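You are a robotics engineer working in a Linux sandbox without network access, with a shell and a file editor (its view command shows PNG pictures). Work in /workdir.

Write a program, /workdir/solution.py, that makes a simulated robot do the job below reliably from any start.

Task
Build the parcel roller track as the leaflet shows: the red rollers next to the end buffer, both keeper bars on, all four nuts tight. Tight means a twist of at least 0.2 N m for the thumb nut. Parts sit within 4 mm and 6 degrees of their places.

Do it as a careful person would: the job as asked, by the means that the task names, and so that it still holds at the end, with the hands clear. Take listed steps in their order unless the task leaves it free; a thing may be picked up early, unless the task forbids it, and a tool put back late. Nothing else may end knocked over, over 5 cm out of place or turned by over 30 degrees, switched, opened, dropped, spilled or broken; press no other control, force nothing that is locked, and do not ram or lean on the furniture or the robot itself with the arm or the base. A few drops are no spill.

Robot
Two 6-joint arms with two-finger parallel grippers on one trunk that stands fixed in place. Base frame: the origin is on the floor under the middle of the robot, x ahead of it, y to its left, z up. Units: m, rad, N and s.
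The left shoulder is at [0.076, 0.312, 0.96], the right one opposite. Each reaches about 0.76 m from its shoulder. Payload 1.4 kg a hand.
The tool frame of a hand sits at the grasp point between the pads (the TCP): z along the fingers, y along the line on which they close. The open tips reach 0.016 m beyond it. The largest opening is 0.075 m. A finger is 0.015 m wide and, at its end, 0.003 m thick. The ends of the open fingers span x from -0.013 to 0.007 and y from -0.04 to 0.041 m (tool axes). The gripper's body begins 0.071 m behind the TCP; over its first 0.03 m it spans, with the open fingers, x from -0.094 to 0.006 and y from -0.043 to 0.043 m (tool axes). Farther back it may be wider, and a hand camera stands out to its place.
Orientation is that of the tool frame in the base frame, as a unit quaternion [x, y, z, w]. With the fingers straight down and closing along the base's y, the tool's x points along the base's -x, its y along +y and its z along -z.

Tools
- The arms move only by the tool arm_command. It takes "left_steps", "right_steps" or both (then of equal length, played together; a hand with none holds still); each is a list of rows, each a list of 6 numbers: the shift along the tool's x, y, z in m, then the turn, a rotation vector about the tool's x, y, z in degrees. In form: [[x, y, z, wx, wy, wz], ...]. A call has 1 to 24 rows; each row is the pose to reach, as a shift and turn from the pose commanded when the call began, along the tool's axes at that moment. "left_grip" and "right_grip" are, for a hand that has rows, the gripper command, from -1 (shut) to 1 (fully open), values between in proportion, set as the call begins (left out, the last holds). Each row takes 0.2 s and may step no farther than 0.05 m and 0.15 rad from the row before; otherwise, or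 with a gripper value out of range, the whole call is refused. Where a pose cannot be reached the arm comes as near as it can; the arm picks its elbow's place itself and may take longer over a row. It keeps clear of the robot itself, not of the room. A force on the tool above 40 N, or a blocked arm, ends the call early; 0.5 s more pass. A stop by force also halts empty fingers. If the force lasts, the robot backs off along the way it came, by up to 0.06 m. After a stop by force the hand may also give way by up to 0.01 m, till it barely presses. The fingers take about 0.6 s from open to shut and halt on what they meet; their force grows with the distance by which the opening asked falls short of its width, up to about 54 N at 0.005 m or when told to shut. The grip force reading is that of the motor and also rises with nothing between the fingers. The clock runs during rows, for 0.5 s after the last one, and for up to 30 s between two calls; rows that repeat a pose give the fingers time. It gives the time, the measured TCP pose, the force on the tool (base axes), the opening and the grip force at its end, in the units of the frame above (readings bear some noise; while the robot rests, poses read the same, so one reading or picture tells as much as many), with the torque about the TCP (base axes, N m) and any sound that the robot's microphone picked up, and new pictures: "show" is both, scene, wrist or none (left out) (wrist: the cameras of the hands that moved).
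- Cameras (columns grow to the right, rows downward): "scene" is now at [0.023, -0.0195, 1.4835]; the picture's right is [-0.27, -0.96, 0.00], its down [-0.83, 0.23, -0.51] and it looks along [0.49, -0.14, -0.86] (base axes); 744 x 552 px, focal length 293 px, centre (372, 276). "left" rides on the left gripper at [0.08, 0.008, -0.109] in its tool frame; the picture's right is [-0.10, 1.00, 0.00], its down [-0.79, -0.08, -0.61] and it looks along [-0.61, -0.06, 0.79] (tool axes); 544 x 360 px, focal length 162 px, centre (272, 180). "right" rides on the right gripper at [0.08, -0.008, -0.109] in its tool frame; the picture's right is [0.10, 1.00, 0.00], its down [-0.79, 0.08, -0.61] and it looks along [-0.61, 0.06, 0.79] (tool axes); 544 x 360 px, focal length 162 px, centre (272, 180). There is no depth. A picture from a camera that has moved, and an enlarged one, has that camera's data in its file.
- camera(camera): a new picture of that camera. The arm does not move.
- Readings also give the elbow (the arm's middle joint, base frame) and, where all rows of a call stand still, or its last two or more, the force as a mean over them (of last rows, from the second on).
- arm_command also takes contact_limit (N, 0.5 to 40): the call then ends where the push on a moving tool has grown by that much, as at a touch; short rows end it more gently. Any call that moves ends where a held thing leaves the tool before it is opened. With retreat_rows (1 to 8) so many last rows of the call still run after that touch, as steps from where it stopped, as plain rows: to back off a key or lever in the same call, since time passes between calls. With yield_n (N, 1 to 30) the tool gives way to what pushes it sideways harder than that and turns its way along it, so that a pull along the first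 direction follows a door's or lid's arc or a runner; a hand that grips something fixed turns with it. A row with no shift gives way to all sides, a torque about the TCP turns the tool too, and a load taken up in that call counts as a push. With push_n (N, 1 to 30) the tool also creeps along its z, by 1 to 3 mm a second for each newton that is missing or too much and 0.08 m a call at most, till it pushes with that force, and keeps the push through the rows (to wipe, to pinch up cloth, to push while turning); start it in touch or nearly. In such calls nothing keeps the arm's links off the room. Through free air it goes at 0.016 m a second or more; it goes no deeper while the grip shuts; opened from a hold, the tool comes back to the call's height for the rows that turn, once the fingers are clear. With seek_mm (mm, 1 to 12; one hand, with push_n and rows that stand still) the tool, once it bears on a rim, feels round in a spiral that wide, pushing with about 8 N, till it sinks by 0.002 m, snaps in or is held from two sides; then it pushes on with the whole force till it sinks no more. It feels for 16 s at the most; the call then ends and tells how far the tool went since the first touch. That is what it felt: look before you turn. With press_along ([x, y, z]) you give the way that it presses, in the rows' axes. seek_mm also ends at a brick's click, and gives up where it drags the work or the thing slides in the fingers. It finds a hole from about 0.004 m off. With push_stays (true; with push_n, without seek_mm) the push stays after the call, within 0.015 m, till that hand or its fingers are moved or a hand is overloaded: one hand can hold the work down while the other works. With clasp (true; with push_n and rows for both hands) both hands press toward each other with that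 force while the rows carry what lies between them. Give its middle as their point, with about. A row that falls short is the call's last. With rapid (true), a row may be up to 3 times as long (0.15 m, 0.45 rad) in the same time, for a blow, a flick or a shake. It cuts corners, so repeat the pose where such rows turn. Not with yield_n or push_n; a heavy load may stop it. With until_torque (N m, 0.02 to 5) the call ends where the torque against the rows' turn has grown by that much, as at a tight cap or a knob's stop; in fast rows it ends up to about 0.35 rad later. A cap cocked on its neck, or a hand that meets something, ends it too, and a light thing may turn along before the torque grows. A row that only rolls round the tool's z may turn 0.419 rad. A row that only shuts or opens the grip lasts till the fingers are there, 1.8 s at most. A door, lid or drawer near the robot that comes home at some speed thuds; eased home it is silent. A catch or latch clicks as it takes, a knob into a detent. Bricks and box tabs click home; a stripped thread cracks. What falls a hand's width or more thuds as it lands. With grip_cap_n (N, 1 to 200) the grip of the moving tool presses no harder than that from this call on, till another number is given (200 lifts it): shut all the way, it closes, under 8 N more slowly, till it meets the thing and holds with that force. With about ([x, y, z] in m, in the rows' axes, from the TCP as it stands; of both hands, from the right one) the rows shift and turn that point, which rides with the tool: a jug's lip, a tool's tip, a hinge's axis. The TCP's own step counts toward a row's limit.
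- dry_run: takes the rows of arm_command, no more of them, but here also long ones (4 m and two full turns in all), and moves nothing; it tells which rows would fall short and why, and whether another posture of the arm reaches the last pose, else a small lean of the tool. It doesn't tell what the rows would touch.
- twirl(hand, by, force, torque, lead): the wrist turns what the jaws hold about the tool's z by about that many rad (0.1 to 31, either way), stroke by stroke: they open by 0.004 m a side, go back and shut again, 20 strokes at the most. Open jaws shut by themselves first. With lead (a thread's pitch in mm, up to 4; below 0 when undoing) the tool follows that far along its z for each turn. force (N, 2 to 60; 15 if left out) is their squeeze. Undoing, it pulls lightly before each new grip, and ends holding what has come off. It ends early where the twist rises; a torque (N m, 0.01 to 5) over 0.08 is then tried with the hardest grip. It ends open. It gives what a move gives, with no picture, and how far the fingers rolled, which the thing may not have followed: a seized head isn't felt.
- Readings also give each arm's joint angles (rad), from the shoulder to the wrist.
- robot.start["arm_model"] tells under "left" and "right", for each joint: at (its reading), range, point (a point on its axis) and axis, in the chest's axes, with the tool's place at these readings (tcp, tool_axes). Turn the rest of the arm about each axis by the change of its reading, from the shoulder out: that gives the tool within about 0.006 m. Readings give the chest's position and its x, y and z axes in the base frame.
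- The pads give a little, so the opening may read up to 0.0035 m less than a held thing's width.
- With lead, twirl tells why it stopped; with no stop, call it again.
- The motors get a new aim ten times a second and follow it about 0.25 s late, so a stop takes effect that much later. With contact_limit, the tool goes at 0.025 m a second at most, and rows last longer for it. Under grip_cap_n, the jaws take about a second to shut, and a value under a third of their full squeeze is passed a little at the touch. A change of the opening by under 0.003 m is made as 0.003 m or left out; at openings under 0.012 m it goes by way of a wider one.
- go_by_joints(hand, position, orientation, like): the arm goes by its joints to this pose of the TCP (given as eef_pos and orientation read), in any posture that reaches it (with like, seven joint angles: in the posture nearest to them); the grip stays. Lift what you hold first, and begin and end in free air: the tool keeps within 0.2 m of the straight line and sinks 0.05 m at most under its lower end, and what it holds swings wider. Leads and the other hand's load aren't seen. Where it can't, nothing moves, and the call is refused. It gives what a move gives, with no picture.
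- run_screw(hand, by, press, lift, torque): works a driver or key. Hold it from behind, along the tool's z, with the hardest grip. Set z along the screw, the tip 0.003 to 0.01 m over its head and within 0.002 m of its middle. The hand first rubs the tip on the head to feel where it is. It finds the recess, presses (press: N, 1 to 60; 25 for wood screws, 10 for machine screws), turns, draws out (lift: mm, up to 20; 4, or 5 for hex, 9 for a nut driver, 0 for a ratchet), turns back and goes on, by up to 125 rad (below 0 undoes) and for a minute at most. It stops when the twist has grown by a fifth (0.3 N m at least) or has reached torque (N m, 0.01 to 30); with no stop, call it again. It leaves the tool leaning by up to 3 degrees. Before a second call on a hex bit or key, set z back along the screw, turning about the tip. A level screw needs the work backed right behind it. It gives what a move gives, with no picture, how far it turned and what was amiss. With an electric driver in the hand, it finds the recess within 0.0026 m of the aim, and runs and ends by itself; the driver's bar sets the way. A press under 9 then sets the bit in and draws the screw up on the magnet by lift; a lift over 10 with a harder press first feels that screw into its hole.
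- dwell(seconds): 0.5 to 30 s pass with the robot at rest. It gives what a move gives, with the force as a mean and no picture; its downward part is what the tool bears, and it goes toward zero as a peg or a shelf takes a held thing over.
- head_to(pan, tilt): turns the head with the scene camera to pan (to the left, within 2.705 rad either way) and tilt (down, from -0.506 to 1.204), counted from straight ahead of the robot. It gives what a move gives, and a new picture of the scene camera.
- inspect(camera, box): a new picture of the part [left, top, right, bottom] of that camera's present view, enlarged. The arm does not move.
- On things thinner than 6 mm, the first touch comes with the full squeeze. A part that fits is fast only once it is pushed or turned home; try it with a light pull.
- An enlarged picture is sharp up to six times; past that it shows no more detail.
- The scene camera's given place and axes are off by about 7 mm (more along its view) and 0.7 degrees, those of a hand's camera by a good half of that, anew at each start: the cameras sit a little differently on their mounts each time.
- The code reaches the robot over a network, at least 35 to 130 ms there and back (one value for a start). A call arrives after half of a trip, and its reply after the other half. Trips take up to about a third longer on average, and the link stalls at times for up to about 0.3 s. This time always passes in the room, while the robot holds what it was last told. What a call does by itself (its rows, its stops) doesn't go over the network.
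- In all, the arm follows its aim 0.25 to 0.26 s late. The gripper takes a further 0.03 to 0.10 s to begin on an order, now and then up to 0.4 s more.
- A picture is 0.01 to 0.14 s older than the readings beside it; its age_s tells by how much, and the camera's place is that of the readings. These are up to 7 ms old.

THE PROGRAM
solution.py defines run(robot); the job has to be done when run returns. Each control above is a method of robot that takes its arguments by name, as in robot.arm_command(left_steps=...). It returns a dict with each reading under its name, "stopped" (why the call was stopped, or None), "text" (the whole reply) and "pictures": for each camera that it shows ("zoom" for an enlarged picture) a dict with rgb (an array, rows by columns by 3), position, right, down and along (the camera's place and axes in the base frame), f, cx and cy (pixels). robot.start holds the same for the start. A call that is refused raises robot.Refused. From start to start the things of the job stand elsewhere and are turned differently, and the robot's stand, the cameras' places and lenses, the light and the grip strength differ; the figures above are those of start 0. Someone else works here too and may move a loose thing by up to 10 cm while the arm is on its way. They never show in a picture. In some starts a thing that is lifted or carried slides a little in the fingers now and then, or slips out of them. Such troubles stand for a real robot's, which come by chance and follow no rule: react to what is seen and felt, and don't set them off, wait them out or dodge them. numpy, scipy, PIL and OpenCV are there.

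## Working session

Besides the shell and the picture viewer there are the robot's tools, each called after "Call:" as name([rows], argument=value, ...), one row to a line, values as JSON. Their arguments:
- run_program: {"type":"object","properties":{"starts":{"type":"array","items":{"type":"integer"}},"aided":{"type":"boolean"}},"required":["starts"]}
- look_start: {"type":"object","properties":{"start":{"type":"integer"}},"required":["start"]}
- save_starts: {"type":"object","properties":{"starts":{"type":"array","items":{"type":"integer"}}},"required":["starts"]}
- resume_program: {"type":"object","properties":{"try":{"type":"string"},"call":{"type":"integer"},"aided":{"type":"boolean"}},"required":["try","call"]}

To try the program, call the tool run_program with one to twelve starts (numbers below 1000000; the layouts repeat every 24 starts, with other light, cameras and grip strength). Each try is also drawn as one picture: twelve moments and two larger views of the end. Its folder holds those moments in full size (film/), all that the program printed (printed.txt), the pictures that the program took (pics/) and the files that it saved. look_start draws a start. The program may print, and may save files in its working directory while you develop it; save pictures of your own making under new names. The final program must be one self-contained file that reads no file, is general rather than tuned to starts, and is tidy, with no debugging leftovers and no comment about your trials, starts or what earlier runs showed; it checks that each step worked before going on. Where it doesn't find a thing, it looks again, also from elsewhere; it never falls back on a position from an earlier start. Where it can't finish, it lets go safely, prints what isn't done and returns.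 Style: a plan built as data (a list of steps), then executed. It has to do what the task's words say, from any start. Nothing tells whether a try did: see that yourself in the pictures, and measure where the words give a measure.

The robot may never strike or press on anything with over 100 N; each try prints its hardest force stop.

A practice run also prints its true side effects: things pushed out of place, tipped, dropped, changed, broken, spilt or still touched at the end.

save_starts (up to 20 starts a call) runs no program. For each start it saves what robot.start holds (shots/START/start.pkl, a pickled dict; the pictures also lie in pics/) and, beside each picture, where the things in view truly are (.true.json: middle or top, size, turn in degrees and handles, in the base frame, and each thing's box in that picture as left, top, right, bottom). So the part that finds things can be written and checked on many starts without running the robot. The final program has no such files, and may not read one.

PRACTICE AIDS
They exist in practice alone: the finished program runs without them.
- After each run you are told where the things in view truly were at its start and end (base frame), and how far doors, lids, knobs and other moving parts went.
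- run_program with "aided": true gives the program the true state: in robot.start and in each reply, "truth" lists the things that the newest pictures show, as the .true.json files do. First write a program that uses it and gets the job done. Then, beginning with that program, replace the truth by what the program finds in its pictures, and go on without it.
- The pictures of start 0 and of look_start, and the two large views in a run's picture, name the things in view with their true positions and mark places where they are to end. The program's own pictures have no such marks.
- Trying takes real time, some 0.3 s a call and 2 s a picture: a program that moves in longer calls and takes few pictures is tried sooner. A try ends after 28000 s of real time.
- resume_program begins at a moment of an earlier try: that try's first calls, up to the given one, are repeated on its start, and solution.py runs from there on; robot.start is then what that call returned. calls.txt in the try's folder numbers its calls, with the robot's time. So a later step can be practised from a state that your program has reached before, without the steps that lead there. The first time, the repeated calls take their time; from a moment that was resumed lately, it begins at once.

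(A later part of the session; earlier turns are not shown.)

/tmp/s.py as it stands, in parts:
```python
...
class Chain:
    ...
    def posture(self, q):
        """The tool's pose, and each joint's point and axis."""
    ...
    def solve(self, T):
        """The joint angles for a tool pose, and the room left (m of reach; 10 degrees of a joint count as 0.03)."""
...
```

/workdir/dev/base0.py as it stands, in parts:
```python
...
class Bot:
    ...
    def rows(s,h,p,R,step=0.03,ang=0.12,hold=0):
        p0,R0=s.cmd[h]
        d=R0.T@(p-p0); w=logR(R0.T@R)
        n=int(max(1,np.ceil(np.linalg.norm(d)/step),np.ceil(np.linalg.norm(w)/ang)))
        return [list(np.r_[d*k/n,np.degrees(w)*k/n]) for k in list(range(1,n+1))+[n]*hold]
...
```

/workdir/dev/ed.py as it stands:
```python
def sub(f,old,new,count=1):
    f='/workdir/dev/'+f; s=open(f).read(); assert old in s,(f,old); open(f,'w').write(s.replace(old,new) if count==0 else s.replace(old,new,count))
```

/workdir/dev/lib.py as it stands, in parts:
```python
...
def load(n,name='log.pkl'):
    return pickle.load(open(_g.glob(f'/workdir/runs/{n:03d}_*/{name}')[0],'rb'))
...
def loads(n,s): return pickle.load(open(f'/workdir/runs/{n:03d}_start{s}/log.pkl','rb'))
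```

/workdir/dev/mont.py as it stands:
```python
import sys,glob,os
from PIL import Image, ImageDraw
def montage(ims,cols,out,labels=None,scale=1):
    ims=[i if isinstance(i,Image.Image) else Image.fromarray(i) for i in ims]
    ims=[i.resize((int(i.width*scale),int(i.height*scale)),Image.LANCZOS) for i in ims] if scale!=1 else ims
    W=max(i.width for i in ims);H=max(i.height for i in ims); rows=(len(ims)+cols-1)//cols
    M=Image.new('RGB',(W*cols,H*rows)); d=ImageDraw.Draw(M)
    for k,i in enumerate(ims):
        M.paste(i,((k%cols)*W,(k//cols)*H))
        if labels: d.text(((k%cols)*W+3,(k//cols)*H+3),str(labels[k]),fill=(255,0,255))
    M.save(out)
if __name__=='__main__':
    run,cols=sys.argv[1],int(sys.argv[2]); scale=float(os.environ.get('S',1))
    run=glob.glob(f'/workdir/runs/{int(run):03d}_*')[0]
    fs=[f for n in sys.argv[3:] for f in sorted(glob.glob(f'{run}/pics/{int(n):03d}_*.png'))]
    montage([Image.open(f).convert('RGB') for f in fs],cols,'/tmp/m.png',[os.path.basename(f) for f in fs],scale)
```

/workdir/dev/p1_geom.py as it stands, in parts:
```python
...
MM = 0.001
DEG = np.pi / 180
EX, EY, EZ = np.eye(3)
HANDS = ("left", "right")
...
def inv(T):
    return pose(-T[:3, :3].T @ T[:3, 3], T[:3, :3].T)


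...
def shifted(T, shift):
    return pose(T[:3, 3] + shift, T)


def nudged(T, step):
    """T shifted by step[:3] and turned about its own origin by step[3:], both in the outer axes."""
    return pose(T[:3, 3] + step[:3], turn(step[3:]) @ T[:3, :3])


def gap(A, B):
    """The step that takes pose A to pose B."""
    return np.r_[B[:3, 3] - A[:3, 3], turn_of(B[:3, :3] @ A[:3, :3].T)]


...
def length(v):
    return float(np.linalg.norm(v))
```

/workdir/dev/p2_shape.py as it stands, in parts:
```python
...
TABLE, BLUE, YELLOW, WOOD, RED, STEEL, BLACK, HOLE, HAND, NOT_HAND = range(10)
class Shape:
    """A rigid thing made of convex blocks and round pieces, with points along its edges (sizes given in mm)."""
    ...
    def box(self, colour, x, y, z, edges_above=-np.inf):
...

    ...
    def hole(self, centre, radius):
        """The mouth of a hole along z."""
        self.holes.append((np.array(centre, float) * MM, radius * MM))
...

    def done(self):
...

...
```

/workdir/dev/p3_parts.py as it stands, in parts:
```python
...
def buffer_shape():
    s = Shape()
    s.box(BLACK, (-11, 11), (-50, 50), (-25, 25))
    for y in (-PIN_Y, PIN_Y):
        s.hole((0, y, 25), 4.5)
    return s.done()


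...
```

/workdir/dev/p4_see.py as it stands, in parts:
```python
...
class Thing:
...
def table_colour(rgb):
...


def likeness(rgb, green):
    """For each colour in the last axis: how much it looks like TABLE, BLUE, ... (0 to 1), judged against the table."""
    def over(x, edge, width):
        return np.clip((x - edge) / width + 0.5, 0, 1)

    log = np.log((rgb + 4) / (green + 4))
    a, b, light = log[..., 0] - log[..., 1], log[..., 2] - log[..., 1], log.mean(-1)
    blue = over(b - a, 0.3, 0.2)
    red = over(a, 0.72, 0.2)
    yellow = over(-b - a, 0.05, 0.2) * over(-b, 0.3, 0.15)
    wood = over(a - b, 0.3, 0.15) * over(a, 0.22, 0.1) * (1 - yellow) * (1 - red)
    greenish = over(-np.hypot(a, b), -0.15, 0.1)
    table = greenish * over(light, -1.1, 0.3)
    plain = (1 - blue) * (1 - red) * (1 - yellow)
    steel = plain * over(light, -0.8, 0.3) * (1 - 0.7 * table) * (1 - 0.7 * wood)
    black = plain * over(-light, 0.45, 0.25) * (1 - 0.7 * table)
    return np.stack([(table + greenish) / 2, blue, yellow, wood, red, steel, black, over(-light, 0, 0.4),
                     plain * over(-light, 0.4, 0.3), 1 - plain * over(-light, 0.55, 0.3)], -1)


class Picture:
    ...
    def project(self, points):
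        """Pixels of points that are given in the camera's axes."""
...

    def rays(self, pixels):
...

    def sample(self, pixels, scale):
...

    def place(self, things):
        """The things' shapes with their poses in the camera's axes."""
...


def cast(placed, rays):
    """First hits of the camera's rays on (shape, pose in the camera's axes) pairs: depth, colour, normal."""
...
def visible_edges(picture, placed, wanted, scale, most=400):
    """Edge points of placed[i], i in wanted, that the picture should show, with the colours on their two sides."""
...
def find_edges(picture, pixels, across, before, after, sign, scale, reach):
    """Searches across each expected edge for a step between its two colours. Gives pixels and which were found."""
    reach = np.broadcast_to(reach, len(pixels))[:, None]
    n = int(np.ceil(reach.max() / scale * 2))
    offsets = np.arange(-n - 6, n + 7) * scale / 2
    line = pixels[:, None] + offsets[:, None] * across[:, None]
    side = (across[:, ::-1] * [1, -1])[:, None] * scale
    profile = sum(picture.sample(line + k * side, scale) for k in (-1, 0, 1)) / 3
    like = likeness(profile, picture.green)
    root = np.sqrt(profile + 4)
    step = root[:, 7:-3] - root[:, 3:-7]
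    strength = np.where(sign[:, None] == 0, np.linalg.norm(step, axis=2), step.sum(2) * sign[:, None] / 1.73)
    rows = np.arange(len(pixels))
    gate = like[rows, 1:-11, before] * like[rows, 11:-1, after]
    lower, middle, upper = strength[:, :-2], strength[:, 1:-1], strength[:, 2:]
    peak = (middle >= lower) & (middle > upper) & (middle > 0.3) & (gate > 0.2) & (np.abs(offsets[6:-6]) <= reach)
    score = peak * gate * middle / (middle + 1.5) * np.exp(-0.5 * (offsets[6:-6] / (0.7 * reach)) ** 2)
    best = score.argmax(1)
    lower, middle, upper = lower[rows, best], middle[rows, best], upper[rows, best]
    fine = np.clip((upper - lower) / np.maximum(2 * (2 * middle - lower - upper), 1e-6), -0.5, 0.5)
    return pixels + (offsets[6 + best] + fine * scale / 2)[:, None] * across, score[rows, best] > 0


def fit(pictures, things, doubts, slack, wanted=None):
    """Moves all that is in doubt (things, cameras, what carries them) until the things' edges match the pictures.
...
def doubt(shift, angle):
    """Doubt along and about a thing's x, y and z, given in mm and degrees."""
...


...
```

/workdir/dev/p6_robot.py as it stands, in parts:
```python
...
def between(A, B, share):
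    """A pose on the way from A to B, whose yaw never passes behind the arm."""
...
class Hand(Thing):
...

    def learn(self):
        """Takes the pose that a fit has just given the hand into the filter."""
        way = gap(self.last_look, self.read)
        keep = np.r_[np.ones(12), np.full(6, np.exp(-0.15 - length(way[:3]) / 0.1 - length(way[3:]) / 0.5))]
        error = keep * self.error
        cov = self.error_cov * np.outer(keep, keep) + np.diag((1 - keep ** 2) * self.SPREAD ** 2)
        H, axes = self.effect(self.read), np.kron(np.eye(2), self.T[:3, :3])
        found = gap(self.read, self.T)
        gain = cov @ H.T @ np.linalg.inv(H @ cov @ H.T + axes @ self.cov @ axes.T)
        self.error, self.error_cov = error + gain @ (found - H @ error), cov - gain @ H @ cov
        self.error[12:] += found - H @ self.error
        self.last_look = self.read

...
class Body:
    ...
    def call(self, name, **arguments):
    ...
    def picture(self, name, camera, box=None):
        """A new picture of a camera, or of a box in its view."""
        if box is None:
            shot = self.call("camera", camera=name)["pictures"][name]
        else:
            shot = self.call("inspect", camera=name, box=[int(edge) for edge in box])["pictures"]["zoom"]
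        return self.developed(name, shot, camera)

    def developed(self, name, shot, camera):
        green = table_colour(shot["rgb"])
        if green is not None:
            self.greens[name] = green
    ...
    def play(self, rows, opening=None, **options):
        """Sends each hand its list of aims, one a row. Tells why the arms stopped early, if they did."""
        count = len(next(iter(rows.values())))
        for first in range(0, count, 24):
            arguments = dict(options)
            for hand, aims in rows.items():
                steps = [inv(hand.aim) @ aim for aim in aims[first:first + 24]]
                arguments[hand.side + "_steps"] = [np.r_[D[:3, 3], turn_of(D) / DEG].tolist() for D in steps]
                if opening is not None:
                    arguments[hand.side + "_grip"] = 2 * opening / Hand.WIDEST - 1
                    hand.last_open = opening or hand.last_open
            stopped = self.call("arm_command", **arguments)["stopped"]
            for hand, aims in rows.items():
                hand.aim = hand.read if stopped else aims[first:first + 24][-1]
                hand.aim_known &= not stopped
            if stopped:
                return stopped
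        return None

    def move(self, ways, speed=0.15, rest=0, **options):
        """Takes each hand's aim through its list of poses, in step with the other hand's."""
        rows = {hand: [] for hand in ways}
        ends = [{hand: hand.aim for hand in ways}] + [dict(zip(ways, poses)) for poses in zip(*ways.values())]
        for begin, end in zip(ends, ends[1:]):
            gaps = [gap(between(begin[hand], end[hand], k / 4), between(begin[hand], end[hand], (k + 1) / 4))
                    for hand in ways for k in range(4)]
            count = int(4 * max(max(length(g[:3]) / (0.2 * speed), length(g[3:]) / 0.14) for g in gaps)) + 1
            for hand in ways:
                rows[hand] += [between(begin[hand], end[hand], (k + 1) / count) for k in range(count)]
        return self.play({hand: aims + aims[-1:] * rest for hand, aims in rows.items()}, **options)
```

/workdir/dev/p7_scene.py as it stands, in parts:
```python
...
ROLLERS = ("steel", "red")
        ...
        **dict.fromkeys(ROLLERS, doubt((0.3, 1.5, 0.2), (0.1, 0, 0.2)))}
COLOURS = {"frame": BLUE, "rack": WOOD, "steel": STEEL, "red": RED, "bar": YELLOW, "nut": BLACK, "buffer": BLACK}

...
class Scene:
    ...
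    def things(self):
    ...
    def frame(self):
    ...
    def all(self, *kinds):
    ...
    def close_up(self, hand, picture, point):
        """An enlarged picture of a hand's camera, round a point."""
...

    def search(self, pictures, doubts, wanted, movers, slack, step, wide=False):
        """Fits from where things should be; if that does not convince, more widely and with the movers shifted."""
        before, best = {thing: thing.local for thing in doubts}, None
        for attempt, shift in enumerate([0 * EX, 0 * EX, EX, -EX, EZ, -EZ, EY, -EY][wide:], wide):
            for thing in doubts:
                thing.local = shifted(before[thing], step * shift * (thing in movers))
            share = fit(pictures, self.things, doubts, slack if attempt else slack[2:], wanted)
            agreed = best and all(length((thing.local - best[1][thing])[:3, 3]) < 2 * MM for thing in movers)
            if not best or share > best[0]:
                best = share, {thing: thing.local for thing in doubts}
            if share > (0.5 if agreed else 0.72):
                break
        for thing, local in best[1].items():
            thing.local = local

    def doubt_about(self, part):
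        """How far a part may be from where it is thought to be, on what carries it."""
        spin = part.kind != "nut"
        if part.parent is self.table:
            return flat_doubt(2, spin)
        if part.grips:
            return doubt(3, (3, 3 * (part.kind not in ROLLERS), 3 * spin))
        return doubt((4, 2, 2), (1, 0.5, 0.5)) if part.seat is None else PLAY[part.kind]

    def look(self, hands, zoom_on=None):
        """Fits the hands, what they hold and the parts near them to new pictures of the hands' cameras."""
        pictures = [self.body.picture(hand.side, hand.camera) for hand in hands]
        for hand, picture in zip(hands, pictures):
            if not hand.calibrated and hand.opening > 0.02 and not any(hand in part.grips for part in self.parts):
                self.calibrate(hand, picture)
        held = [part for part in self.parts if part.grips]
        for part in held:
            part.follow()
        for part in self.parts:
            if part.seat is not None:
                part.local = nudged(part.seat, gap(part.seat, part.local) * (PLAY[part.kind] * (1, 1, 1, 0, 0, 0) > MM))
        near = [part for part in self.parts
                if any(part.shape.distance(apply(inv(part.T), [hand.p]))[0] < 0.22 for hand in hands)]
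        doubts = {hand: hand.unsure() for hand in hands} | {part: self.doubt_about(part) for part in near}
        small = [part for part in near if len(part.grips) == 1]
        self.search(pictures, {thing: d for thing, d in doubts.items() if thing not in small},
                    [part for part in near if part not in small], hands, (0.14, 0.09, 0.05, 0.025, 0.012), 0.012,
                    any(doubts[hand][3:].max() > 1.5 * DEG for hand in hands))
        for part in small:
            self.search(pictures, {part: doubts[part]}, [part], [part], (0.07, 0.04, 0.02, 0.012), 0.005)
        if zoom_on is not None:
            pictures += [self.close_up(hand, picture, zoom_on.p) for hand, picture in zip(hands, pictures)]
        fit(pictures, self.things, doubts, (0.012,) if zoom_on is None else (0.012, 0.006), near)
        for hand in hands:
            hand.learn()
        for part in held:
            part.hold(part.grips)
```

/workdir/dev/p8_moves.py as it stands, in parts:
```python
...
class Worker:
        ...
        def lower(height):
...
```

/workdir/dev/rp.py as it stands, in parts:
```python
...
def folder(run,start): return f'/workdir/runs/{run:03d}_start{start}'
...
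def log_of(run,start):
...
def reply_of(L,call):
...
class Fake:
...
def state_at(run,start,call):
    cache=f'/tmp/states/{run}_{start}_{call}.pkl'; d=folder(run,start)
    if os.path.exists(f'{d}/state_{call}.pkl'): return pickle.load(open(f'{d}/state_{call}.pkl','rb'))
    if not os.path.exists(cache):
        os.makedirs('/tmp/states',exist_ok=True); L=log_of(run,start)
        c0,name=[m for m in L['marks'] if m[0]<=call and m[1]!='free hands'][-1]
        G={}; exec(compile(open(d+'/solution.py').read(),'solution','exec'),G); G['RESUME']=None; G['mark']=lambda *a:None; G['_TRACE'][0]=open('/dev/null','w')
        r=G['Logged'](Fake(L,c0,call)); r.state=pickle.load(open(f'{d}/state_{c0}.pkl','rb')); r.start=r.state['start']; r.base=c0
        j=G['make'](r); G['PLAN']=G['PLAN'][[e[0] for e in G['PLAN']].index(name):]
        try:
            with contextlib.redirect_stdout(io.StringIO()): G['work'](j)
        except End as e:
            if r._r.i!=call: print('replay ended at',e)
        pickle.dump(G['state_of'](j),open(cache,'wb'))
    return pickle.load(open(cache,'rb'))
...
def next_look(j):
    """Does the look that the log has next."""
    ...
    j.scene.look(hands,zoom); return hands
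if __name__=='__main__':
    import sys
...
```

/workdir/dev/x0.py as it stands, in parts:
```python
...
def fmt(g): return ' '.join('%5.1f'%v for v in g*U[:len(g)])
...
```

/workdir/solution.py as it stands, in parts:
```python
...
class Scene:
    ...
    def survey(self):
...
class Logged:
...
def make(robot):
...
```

View /tmp/m.png

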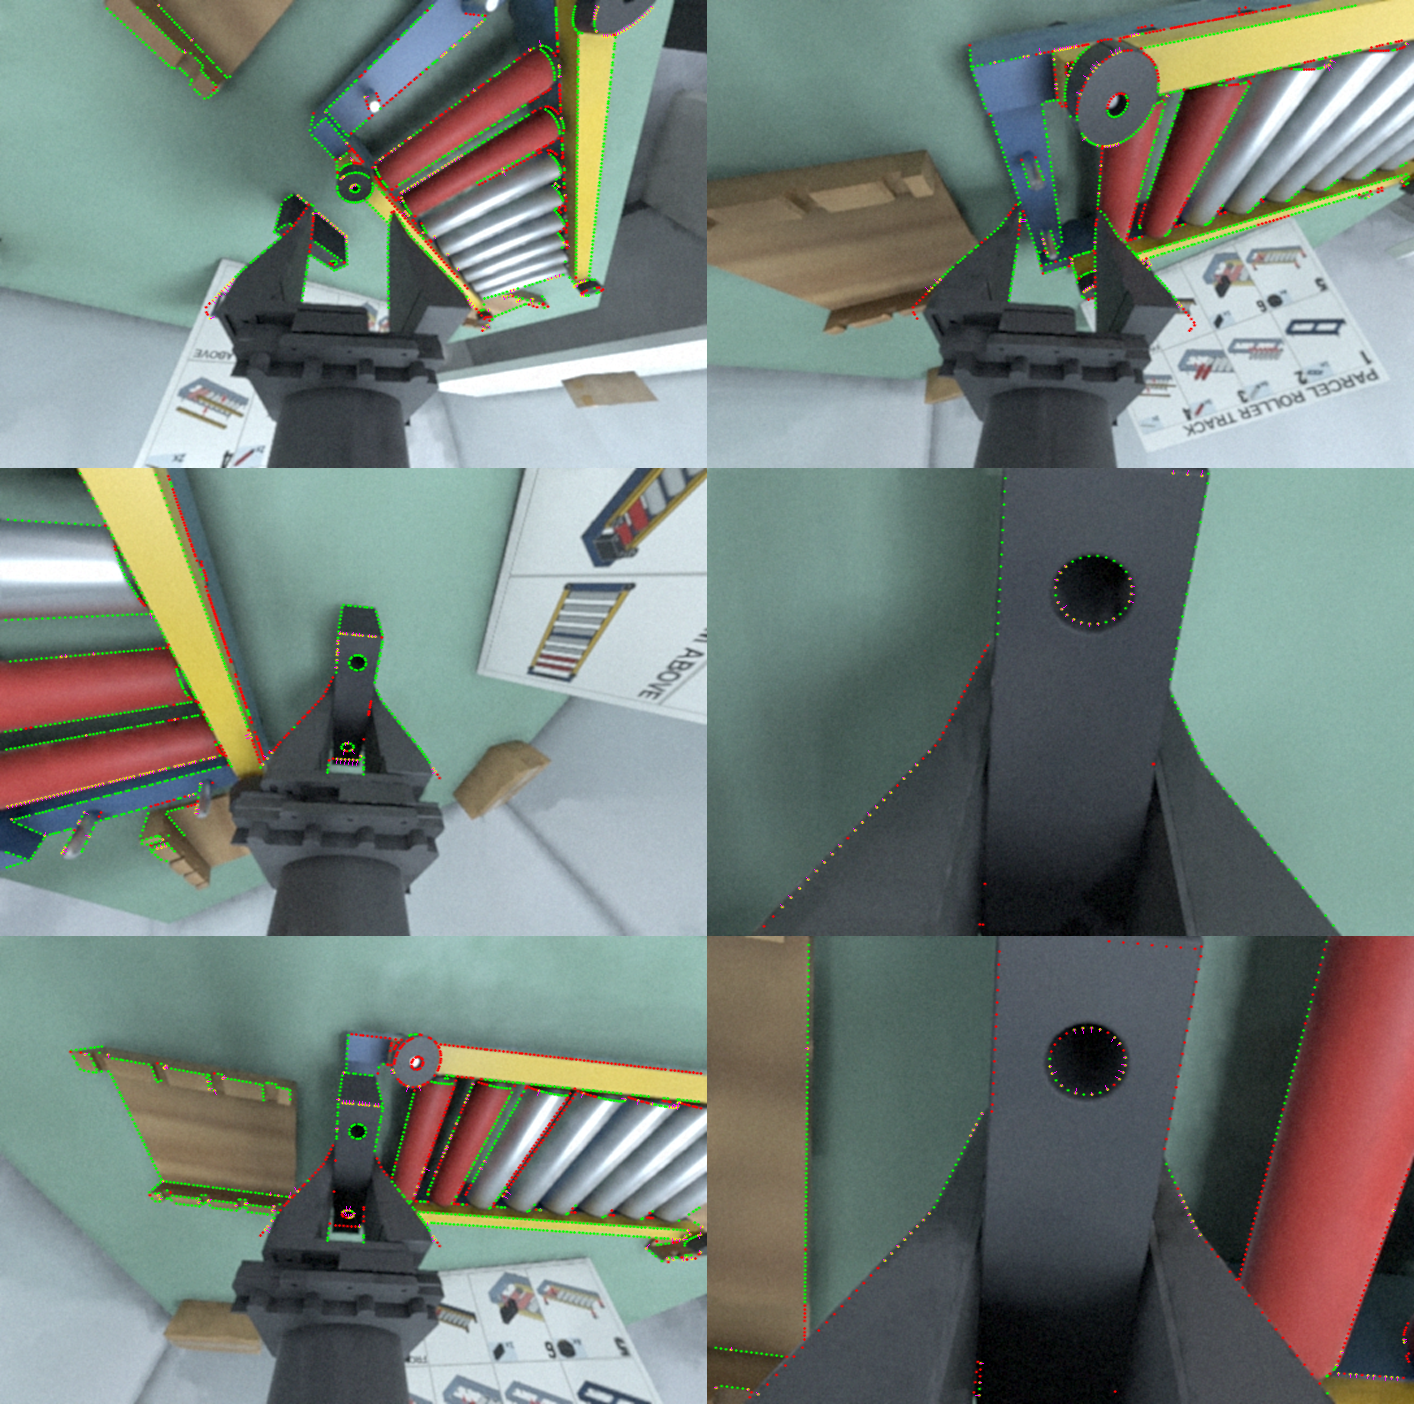

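```bash
cd /workdir/dev; cat > looks.py <<'E'
"""looks.py RUN START: replays the whole try and stores the state before and after every look and survey."""
from rp import *
import sys
def build(run,start):
    d=folder(run,start); L=log_of(run,start); out=[]
    G={}; exec(compile(open(d+'/solution.py').read(),'solution','exec'),G); G['mark']=lambda *a:None; G['_TRACE'][0]=open('/dev/null','w')
    r=G['Logged'](Fake(L,L['base'])); r.state=pickle.load(open(f"{d}/state_{L['base']}.pkl",'rb')); r.start=r.state['start']; r.base=L['base']
    j=G['make'](r); G['PLAN']=G['PLAN'][[e[0] for e in G['PLAN']].index(L['marks'][0][1]):]
    for name in ('look','survey'):
        def new(s,*a,old=getattr(G['Scene'],name),name=name,**k):
            st=pickle.dumps(G['state_of'](j)); call=r._r.i
            z=(a[1] if len(a)>1 else k.get('zoom_on')) if name=='look' else None; zi=None if z is None else s.parts.index(z)
            res=old(s,*a,**k)
            out.append(dict(kind=name,call=call,end=r._r.i,before=pickle.loads(st),after=pickle.loads(pickle.dumps(G['state_of'](j))),hands=[j.hands.index(h) for h in a[0]] if a else [],zoom=zi))
            return res
        setattr(G['Scene'],name,new)
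    try:
        with contextlib.redirect_stdout(io.StringIO()): G['work'](j)
    except End as e: print(e)
    os.makedirs('/tmp/states',exist_ok=True)
    for o in out: pickle.dump(o['before'],open(f"/tmp/states/{run}_{start}_{o['call']}.pkl",'wb'))
    pickle.dump(out,open(f'{d}/looks.pkl','wb')); print(run,start,len(out))
def looks(run,start): return pickle.load(open(f'{folder(run,start)}/looks.pkl','rb'))
def job_from(st,run,start,call,trace=False):
    os.makedirs('/tmp/states',exist_ok=True)
    L=log_of(run,start); _TRACE[0]=sys.stdout if trace else open('/dev/null','w')
    r=Logged(Fake(L,call)); r.state=st; r.start=st['start']; r.base=call
    j=make(r); shots=j.shots=[]; old=j.body.developed
    def developed(*a,**k): shots.append(old(*a,**k)); return shots[-1]
    j.body.developed=developed
    return j
from rp import _TRACE
if __name__=='__main__':
    for s in sys.argv[2:]: build(int(sys.argv[1]),int(s))
E
export OMP_NUM_THREADS=1 OPENBLAS_NUM_THREADS=1; time (python3 looks.py 23 1 11 & python3 looks.py 23 3 5; wait)
```

```text
23 1 106
23 11 40
23 3 96
23 5 119
real	3m29.259s
user	5m46.708s
sys	0m2.298s
```

```bash
cd /workdir/dev; cat > t_n.py <<'E'
from looks import *
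import matplotlib
E
python3 -c "import matplotlib" ; cat > t_n.py <<'E'
from looks import *
data={}
for s in (1,3,5,11):
    L=log_of(23,s); rows=[]
    for o in looks(23,s):
        if o['kind']!='look': continue
        j=job_from(o['after'],23,s,o['call'])
        for k,hi in enumerate(o['hands']):
            h=j.hands[hi]; shot=reply_of(L,o['call']+1+k)['pictures'][h.side]; g=table_colour(shot['rgb'])
            if g is None: continue
            p=Picture(shot,h.camera,g); rng=np.random.default_rng(0); px=rng.uniform((5,5),(539,280),(2500,2))
            placed=p.place(j.scene.things)
            res=[cast(placed,p.rays(px+d)) for d in ((0,0),(3,0),(-3,0),(0,3),(0,-3))]
            ok=np.all([r[1]==res[0][1] for r in res],0)&(res[0][0]<0.3)
            rgb=p.sample(px[None],1)[0]
            rows.append(np.c_[res[0][1],rgb,np.tile(g,(len(px),1))][ok])
    data[s]=np.vstack(rows)
pickle.dump(data,open('colours.pkl','wb'))
E
python3 t_n.py; cat > t_o.py <<'E'
from lib import *
data=pickle.load(open('colours.pkl','rb')); names='TABLE BLUE YELLOW WOOD RED STEEL BLACK HOLE HAND'.split()
for c in (BLUE,YELLOW,WOOD,RED,STEEL,BLACK,HAND):
    for s,d in data.items():
        x=d[d[:,0]==c]; like=likeness(x[:,1:4],x[:,4:7])[:,c]; log=np.log((x[:,1:4]+4)/(x[:,4:7]+4)); a,b,l=log[:,0]-log[:,1],log[:,2]-log[:,1],log.mean(1)
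        q=lambda v:' '.join('%5.2f'%t for t in np.percentile(v,(2,10,50,90,98)))
        print('%-6s %2d n %5d bad %.2f | a %s | b %s | light %s'%(names[c],s,len(x),(like<0.45).mean(),q(a),q(b),q(l)))
for s,d in data.items(): print(s,np.percentile(d[:,5],(5,50,95)))
E
python3 t_o.py
```

```text
BLUE    1 n 20390 bad 0.09 | a -0.31 -0.24 -0.11 -0.02  0.02 | b  0.10  0.21  0.43  0.49  0.58 | light -1.75 -1.27 -0.66 -0.16  0.02
BLUE    3 n 16398 bad 0.11 | a -0.30 -0.22 -0.10 -0.03  0.02 | b  0.09  0.20  0.42  0.49  0.56 | light -1.87 -1.28 -0.65 -0.17 -0.01
BLUE    5 n 18583 bad 0.12 | a -0.30 -0.22 -0.10 -0.02  0.03 | b  0.11  0.20  0.42  0.49  0.55 | light -1.79 -1.28 -0.65 -0.22 -0.05
BLUE   11 n 13925 bad 0.09 | a -0.31 -0.24 -0.11 -0.04  0.00 | b  0.14  0.23  0.42  0.48  0.56 | light -1.56 -1.13 -0.73 -0.22 -0.07
YELLOW  1 n  5415 bad 0.00 | a  0.30  0.34  0.37  0.41  0.47 | b -1.53 -1.25 -0.89 -0.64 -0.52 | light -1.34 -1.05 -0.35  0.18  0.32
YELLOW  3 n  3996 bad 0.00 | a  0.32  0.35  0.37  0.40  0.47 | b -1.45 -1.16 -0.90 -0.68 -0.55 | light -1.41 -1.10 -0.45  0.15  0.35
YELLOW  5 n  6517 bad 0.00 | a  0.33  0.36  0.39  0.43  0.46 | b -1.38 -1.18 -0.87 -0.65 -0.51 | light -1.31 -1.00 -0.38  0.18  0.33
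YELLOW 11 n   157 bad 0.01 | a  0.23  0.30  0.36  0.39  0.39 | b -1.27 -1.20 -0.85 -0.60 -0.38 | light -1.12 -0.99 -0.24  0.21  0.34
WOOD    1 n  8428 bad 0.00 | a  0.29  0.40  0.44  0.49  0.58 | b -0.43 -0.29 -0.21 -0.16 -0.11 | light -1.63 -1.09 -0.27 -0.01  0.15
WOOD    3 n 10981 bad 0.00 | a  0.26  0.34  0.43  0.48  0.56 | b -0.40 -0.28 -0.22 -0.15 -0.07 | light -1.73 -1.04 -0.27  0.02  0.17
WOOD    5 n 11019 bad 0.01 | a  0.28  0.35  0.43  0.48  0.54 | b -0.37 -0.28 -0.21 -0.15 -0.08 | light -1.58 -0.99 -0.27  0.00  0.14
WOOD   11 n  5610 bad 0.00 | a  0.31  0.35  0.44  0.48  0.55 | b -0.39 -0.29 -0.22 -0.17 -0.09 | light -1.75 -1.21 -0.37 -0.00  0.11
RED     1 n  4014 bad 0.00 | a  0.94  1.07  1.28  1.41  1.55 | b -0.08 -0.01  0.05  0.09  0.12 | light -1.83 -1.43 -0.73 -0.25 -0.10
RED     3 n  2761 bad 0.01 | a  0.91  1.09  1.28  1.37  1.45 | b -0.06  0.01  0.05  0.09  0.11 | light -1.78 -1.31 -0.69 -0.28 -0.12
RED     5 n  3962 bad 0.00 | a  0.97  1.09  1.26  1.35  1.42 | b -0.03  0.01  0.06  0.10  0.13 | light -1.65 -1.23 -0.64 -0.29 -0.18
RED    11 n  1190 bad 0.01 | a  0.88  1.09  1.26  1.39  1.50 | b -0.07 -0.00  0.06  0.09  0.11 | light -1.79 -1.39 -0.82 -0.33 -0.19
STEEL   1 n 12325 bad 0.09 | a -0.03  0.10  0.17  0.21  0.33 | b -0.10  0.07  0.14  0.17  0.27 | light -0.84 -0.54 -0.03  0.45  0.83
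STEEL   3 n 12010 bad 0.12 | a -0.02  0.11  0.18  0.24  0.34 | b -0.20  0.03  0.13  0.16  0.25 | light -0.88 -0.55 -0.07  0.43  0.77
STEEL   5 n 14322 bad 0.11 | a -0.01  0.12  0.19  0.26  0.36 | b -0.17  0.04  0.13  0.15  0.25 | light -0.88 -0.54 -0.06  0.41  0.72
STEEL  11 n  5322 bad 0.11 | a -0.05  0.08  0.17  0.22  0.43 | b -0.11  0.09  0.14  0.16  0.27 | light -0.88 -0.59 -0.07  0.42  0.81
BLACK   1 n  3923 bad 0.03 | a  0.02  0.07  0.15  0.20  0.31 | b -0.03  0.07  0.15  0.20  0.29 | light -2.04 -1.72 -1.34 -0.72 -0.39
BLACK   3 n  2599 bad 0.02 | a  0.04  0.07  0.16  0.21  0.32 | b -0.03  0.07  0.16  0.19  0.27 | light -2.29 -1.81 -1.34 -0.63 -0.44
BLACK   5 n  3099 bad 0.04 | a -0.02  0.06  0.16  0.22  0.34 | b -0.04  0.06  0.16  0.22  0.31 | light -2.24 -1.79 -1.26 -0.65 -0.31
BLACK  11 n  1512 bad 0.03 | a -0.00  0.05  0.16  0.24  0.32 | b -0.02  0.05  0.15  0.24  0.27 | light -2.24 -1.87 -1.45 -0.77 -0.41
HAND    1 n 25784 bad 0.14 | a  0.05  0.10  0.16  0.20  0.25 | b -0.03  0.04  0.11  0.17  0.21 | light -2.56 -1.74 -1.17  0.16  0.49
HAND    3 n 23488 bad 0.15 | a  0.05  0.11  0.16  0.19  0.25 | b -0.03  0.04  0.11  0.16  0.19 | light -2.42 -1.67 -1.15  0.12  0.53
HAND    5 n 27805 bad 0.15 | a  0.05  0.12  0.18  0.22  0.27 | b -0.03  0.05  0.11  0.16  0.20 | light -2.30 -1.61 -1.11  0.13  0.43
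HAND   11 n  8141 bad 0.17 | a  0.08  0.11  0.16  0.19  0.23 | b  0.01  0.05  0.11  0.15  0.18 | light -2.57 -1.63 -1.22  0.29  0.52
1 [ 92. 108. 137.]
3 [104. 127. 155.]
5 [101. 126. 147.]
11 [ 95. 116. 152.]Traceback (most recent call last):
  File "<string>", line 1, in <module>
    import matplotlib
ModuleNotFoundError: No module named 'matplotlib'
```

```bash
cd /workdir/dev; python3 - <<'E'
from ed import sub
sub('p4_see.py',"black = plain * over(-light, 0.45, 0.25)","black = plain * over(-light, 0.38, 0.35)")
sub('p4_see.py',"""    gate = like[rows, 1:-11, before] * like[rows, 11:-1, after]
""","""    other = like[rows, :, np.maximum(before, after)]
    like[..., TABLE] = np.maximum(like[..., TABLE], 0.5 - other)        # beyond the table, anything else may show
    gate = like[rows, 1:-11, before] * like[rows, 11:-1, after]
""")
sub('p3_parts.py',"s.hole((0, y, 25), 4.5)","s.hole((0, y, 25), 4.8)")
sub('p6_robot.py','''        return self.developed(name, shot, camera)

    def developed(self, name, shot, camera):
        green = table_colour(shot["rgb"])
''','''        return self.developed(name, shot, camera, box is None or name not in HANDS)

    def developed(self, name, shot, camera, shows_table=True):
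        green = table_colour(shot["rgb"]) if shows_table else None
''')
sub('p6_robot.py','''            stopped = self.call("arm_command", **arguments)["stopped"]
''','''            reply = self.call("arm_command", **arguments)
            stopped = reply["stopped"] or "out of reach" in reply["text"] and "cut short at the end of the arm's reach"
''')
sub('p6_robot.py','''        for begin, end in zip(ends, ends[1:]):
            gaps = [gap(between(begin[hand], end[hand], k / 4), between(begin[hand], end[hand], (k + 1) / 4))
                    for hand in ways for k in range(4)]
            count = int(4 * max(max(length(g[:3]) / (0.2 * speed), length(g[3:]) / 0.14) for g in gaps)) + 1
            for hand in ways:
                rows[hand] += [between(begin[hand], end[hand], (k + 1) / count) for k in range(count)]
        return self.play({hand: aims + aims[-1:] * rest for hand, aims in rows.items()}, **options)
''','''        for begin, end in zip(ends, ends[1:]):
            paths = {hand: hand.path(begin[hand], end[hand]) for hand in ways}
            gaps = [gap(path(k / 8), path((k + 1) / 8)) for path in paths.values() for k in range(8)]
            count = int(8 * max(max(length(g[:3]) / (0.2 * speed), length(g[3:]) / 0.14) for g in gaps)) + 1
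            for hand, path in paths.items():
                rows[hand] += [path((k + 1) / count) for k in range(count)]
        return self.play(rows, **options)
''')
sub('p6_robot.py',"def move(self, ways, speed=0.15, rest=0, **options)","def move(self, ways, speed=0.15, **options)")
sub('p6_robot.py','''    def learn(self):''','''    def path(self, A, B):
        """The way between two readings, as a function of its share: straight, or else by the joints and no lower."""
        (qa, room_a), (qb, room_b) = self.chain.solve(A), self.chain.solve(B)

        def straight(share):
            return between(A, B, share)

        def by_joints(share):
            T = self.chain.posture(qa + share * (qb - qa))[0]
            return shifted(T, EZ * max(0.0, (straight(share) - T)[2, 3]))

        least = min(self.chain.solve(straight(k / 8))[1] for k in range(1, 8))
        return by_joints if least < min(0.008, room_a, room_b) - 0.001 and min(room_a, room_b) > 0 else straight

    def learn(self):''')
sub('p7_scene.py','''    def search(self, pictures, doubts, wanted, movers, slack, step, wide=False):
        """Fits from where things should be; if that does not convince, more widely and with the movers shifted."""
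        before, best = {thing: thing.local for thing in doubts}, None
        for attempt, shift in enumerate([0 * EX, 0 * EX, EX, -EX, EZ, -EZ, EY, -EY][wide:], wide):
            for thing in doubts:
                thing.local = shifted(before[thing], step * shift * (thing in movers))
''','''    def search(self, pictures, doubts, wanted, movers, slack, steps, wide=False):
        """Fits from where things should be; if that does not convince, more widely and with the movers nudged."""
        before, best = {thing: thing.local for thing in doubts}, None
        for attempt, step in enumerate([np.zeros(6), np.zeros(6), *steps][wide:], wide):
            for thing in doubts:
                thing.local = nudged(before[thing], step * (thing in movers))
''')
sub('p7_scene.py','''hands, (0.14, 0.09, 0.05, 0.025, 0.012), 0.012,
                    any(doubts[hand][3:].max() > 1.5 * DEG for hand in hands))
        for part in small:
            self.search(pictures, {part: doubts[part]}, [part], [part], (0.07, 0.04, 0.02, 0.012), 0.005)
        if zoom_on is not None:
            pictures += [self.close_up(hand, picture, zoom_on.p) for hand, picture in zip(hands, pictures)]
''','''hands, (0.14, 0.09, 0.05, 0.025, 0.012), STRAYS,
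                    any(doubts[hand][3:].max() > 1.5 * DEG for hand in hands))
        if zoom_on is not None:
            pictures += [self.close_up(hand, picture, zoom_on.p) for hand, picture in zip(hands, pictures)]
        for part in small:
            self.search(pictures, {part: doubts[part]}, [part], [part], (0.07, 0.04, 0.025, 0.012), SLIDES)
''')
sub('p7_scene.py','''COLOURS = {''','''STRAYS = [np.r_[side * 0.012 * axis, 0, 0, 0] for axis in (EX, EZ, EY) for side in (1, -1)]     # of a hand
SLIDES = [np.array([x * MM, 0, z * MM, 0, angle * DEG, 0])                                      # between the pads
          for angle in (0, 8, -8) for x, z in ((0, 0), (0, -5), (0, 5), (5, 0), (-5, 0))][1:]
COLOURS = {''')
sub('p7_scene.py','''            return doubt(3, (3, 3 * (part.kind not in ROLLERS), 3 * spin))
''','''            across = np.square(next(iter(part.grips.values()))[:3, 1])
            return doubt(4 - 2 * across, (3 + 2 * across) * (1, part.kind not in ROLLERS, spin))
''')
E
cat > reg.py <<'E'
"""reg.py RUN:START[:kind] ...: repeats the logged looks with the present code; tells where the result differs."""
from looks import *
def main(spec):
    run,s,*kind=spec.split(':'); run,s=int(run),int(s); sh=[]; n=0; t=0
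    for o in looks(run,s):
        if o['kind']!='look': continue
        j=job_from(o['before'],run,s,o['call']); hands=[j.hands[i] for i in o['hands']]
        if kind and not any(p.kind==kind[0] and p.grips for p in j.scene.parts): continue
        before=[p.local for p in j.scene.parts]; t0=_time.time()
        j.scene.look(hands,None if o['zoom'] is None else j.scene.parts[o['zoom']]); t+=_time.time()-t0; n+=1
        old=job_from(o['after'],run,s,o['end']); txt=''
        for i in o['hands']:
            g=gap(inv(old.scene.frame.T)@old.hands[i].T,inv(j.scene.frame.T)@j.hands[i].T)
            if length(g[:3])>0.002 and length(j.hands[i].p-j.scene.frame.p)<0.26: txt+=' hand ['+fmt(g)+']'
        for p,q,b in zip(j.scene.parts,old.scene.parts,before):
            if p.grips or p.kind=='frame' and p.sought>30 or p.local is not b and min(length(p.p-h.p) for h in hands)<0.06:
                sh.append((p.kind+'*'*bool(p.grips),q.share,p.share))
                if p.share<0.55 or p.grips and (length(gap(q.local,p.local)[:3])>0.0015 or kind): txt+=' %s %d/%d (was %d/%d) [%s]'%(p.kind+'*'*bool(p.grips),p.seen,p.sought,q.seen,q.sought,fmt(gap(b,p.local)))
        if txt: print(s,o['call'],txt)
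    print(spec,'%.2f s a look'%(t/max(n,1)),' '.join('%s %.2f>%.2f'%(k,*np.mean([x[1:] for x in sh if x[0]==k],0)) for k in sorted({x[0] for x in sh})))
from rp import _time
for spec in sys.argv[1:]: main(spec)
E
export OMP_NUM_THREADS=1 OPENBLAS_NUM_THREADS=1; python3 reg.py 23:1:buffer 23:3:buffer 23:5:buffer; python3 rp.py 23:1:700 23:3:625 23:5:754 >/dev/null
```

```text
1 700  buffer* 130/164 (was 79/185) [ -5.1  -0.4  -8.1  -0.6  -0.5  -1.3]
1 704  buffer* 51/79 (was 49/78) [ -0.4  -0.1  -0.3  -0.1  -0.7   0.1]
23:1:buffer 0.72 s a look buffer* 0.53>0.72 frame 0.77>0.74
3 625  buffer* 122/191 (was 97/209) [ -4.7  -0.4  -2.1  -0.3   1.2  -1.1]
3 629  buffer* 53/77 (was 49/72) [ -1.5   0.1   1.3   0.4   0.8  -0.1]
23:3:buffer 0.82 s a look buffer* 0.57>0.66
5 748  buffer* 133/167 (was 141/161) [ -2.5   0.9  -2.9   0.4   1.4  -0.2]
5 752  buffer* 68/99 (was 66/96) [  0.8   0.1  -2.6   0.4  -1.1  -0.4]
5 754  frame 17/39 (was 12/31) [ -0.1   0.7   0.0   0.0   0.0   0.1] buffer* 128/175 (was 82/171) [  0.0  -0.0   0.6  -0.4   0.1   0.2]
5 758  buffer* 65/95 (was 64/92) [ -0.1  -0.0  -0.5  -0.1  -0.6  -0.1]
23:5:buffer 0.70 s a look buffer* 0.68>0.72 frame 0.72>0.64 nut 0.89>0.83
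```

View /tmp/m.png

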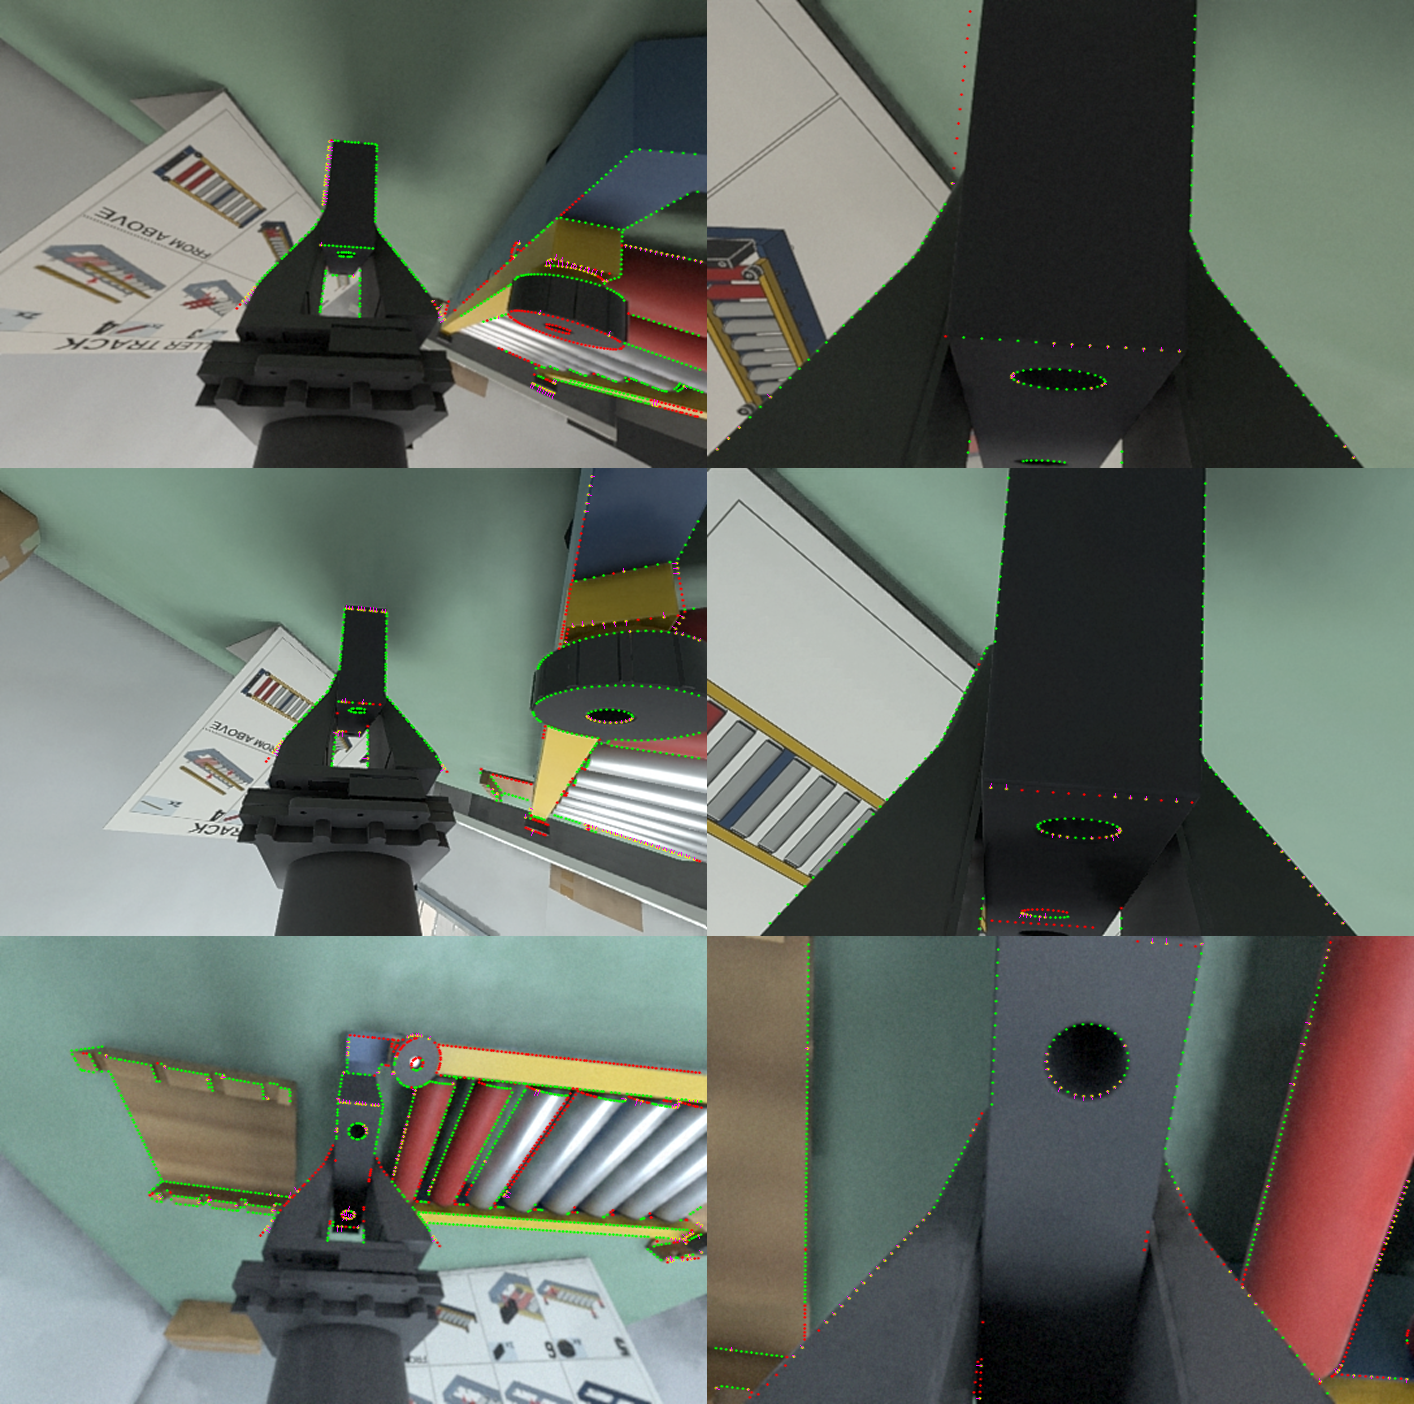

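```bash
cd /workdir/dev; python3 - <<'E'
from lib import *
L=loads(7,0); t=L['log'][1]['reply']['truth']; t=t['things'] if isinstance(t,dict) else t
for x in t: print(x['name'],x['size'],x['centre'])
E
cat > t_p.py <<'E'
from looks import *
import rp
cases=[]
for s,c in ((1,700),(3,625),(5,748),(5,754),(5,743),(1,694)):
    o=[o for o in looks(23,s) if o['call']==c][0]; j=job_from(o['before'],23,s,c); next_look(j); b=j.scene.all('buffer')[0]; cases.append((j,b,b.local))
def shape(t,l,h,sp,r):
    s=Shape(); s.box(BLACK,(-t/2,t/2),(-l/2,l/2),(-25,h-25))
    for y in (-sp,sp): s.hole((0,y,h-25),r)
    return s.done()
def score(v):
    sh=shape(*v); out=[]
    for j,b,l in cases[:5]:
        b.shape=sh; b.local=l
        fit(j.shots,j.scene.things,{b:doubt(4,4)},(0.03,0.015,0.008,0.005),[b]); tot=0;n=0
        for p in j.shots:
            placed=p.place(j.scene.things); owner,local,X,across,be,af,sg=visible_edges(p,placed,[j.scene.things.index(b)],1)
            px=p.project(X); f,ok=find_edges(p,px,across,be,af,sg,1,max(3,p.f*0.012)); e=np.linalg.norm(f-px,axis=1)/p.f*162
            tot+=(ok*np.exp(-0.5*(e/0.35)**2)).sum(); n+=len(e)
        out.append(tot/n)
    return np.array(out)
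v=np.array([22,100,50,35,4.8]); best=score(v); print(v,best)
for it in range(2):
    for k,steps in enumerate(((-2,-1.5,-1,-.5,.5),(-4,-2,-1,1,2,4),(-1,1,2,3),(-1,1),(-.3,.3))):
        v0=v.copy()
        for d in steps:
            w=v0.copy(); w[k]+=d/(1+it); sc=score(w)
            if sc.sum()>best.sum(): v,best=w,sc
        print(v,best,flush=True)
E
python3 t_p.py
```

```text
steel roller [0.028, 0.028, 0.164] [0.572, 0.327, 0.765]
steel roller [0.028, 0.028, 0.164] [0.564, 0.283, 0.765]
steel roller [0.028, 0.028, 0.164] [0.549, 0.194, 0.765]
steel roller [0.028, 0.028, 0.164] [0.611, -0.401, 0.765]
steel roller [0.028, 0.028, 0.164] [0.632, -0.489, 0.765]
steel roller [0.028, 0.028, 0.164] [0.642, -0.533, 0.765]
brake roller [0.028, 0.028, 0.164] [0.556, 0.239, 0.765]
brake roller [0.028, 0.028, 0.164] [0.622, -0.445, 0.765]
keeper bar [0.396, 0.016, 0.016] [0.353, -0.084, 0.748]
keeper bar [0.396, 0.016, 0.016] [0.412, -0.099, 0.748]
end buffer [0.022, 0.1, 0.05] [0.677, -0.297, 0.765]
thumb nut [0.027, 0.027, 0.018] [0.389, 0.169, 0.749]
thumb nut [0.027, 0.027, 0.018] [0.402, 0.253, 0.749]
thumb nut [0.027, 0.027, 0.018] [0.447, -0.409, 0.749]
thumb nut [0.027, 0.027, 0.018] [0.382, -0.408, 0.749]
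pen tray [0.17, 0.1, 0.019] [0.02, 0.686, 0.854]
[ 22.  100.   50.   35.    4.8] [0.5994 0.5053 0.5354 0.4822 0.728 ]
[ 21.  100.   50.   35.    4.8] [0.7222 0.5573 0.5489 0.5681 0.6813]
[ 21.  101.   50.   35.    4.8] [0.7209 0.5429 0.6191 0.6112 0.634 ]
[ 21.  101.   52.   35.    4.8] [0.6685 0.6274 0.6121 0.5997 0.6605]
[ 21.  101.   52.   35.    4.8] [0.6685 0.6274 0.6121 0.5997 0.6605]
[ 21.  101.   52.   35.    4.8] [0.6685 0.6274 0.6121 0.5997 0.6605]
[ 21.25 101.    52.    35.     4.8 ] [0.6971 0.6663 0.6197 0.6357 0.691 ]
[ 21.25 100.    52.    35.     4.8 ] [0.7395 0.7176 0.566  0.5779 0.7114]
[ 21.25 100.    51.5   35.     4.8 ] [0.7497 0.7336 0.5709 0.574  0.7219]
[ 21.25 100.    51.5   34.5    4.8 ] [0.7444 0.7216 0.6402 0.6208 0.7122]
[ 21.25 100.    51.5   34.5    4.8 ] [0.7444 0.7216 0.6402 0.6208 0.7122]
```

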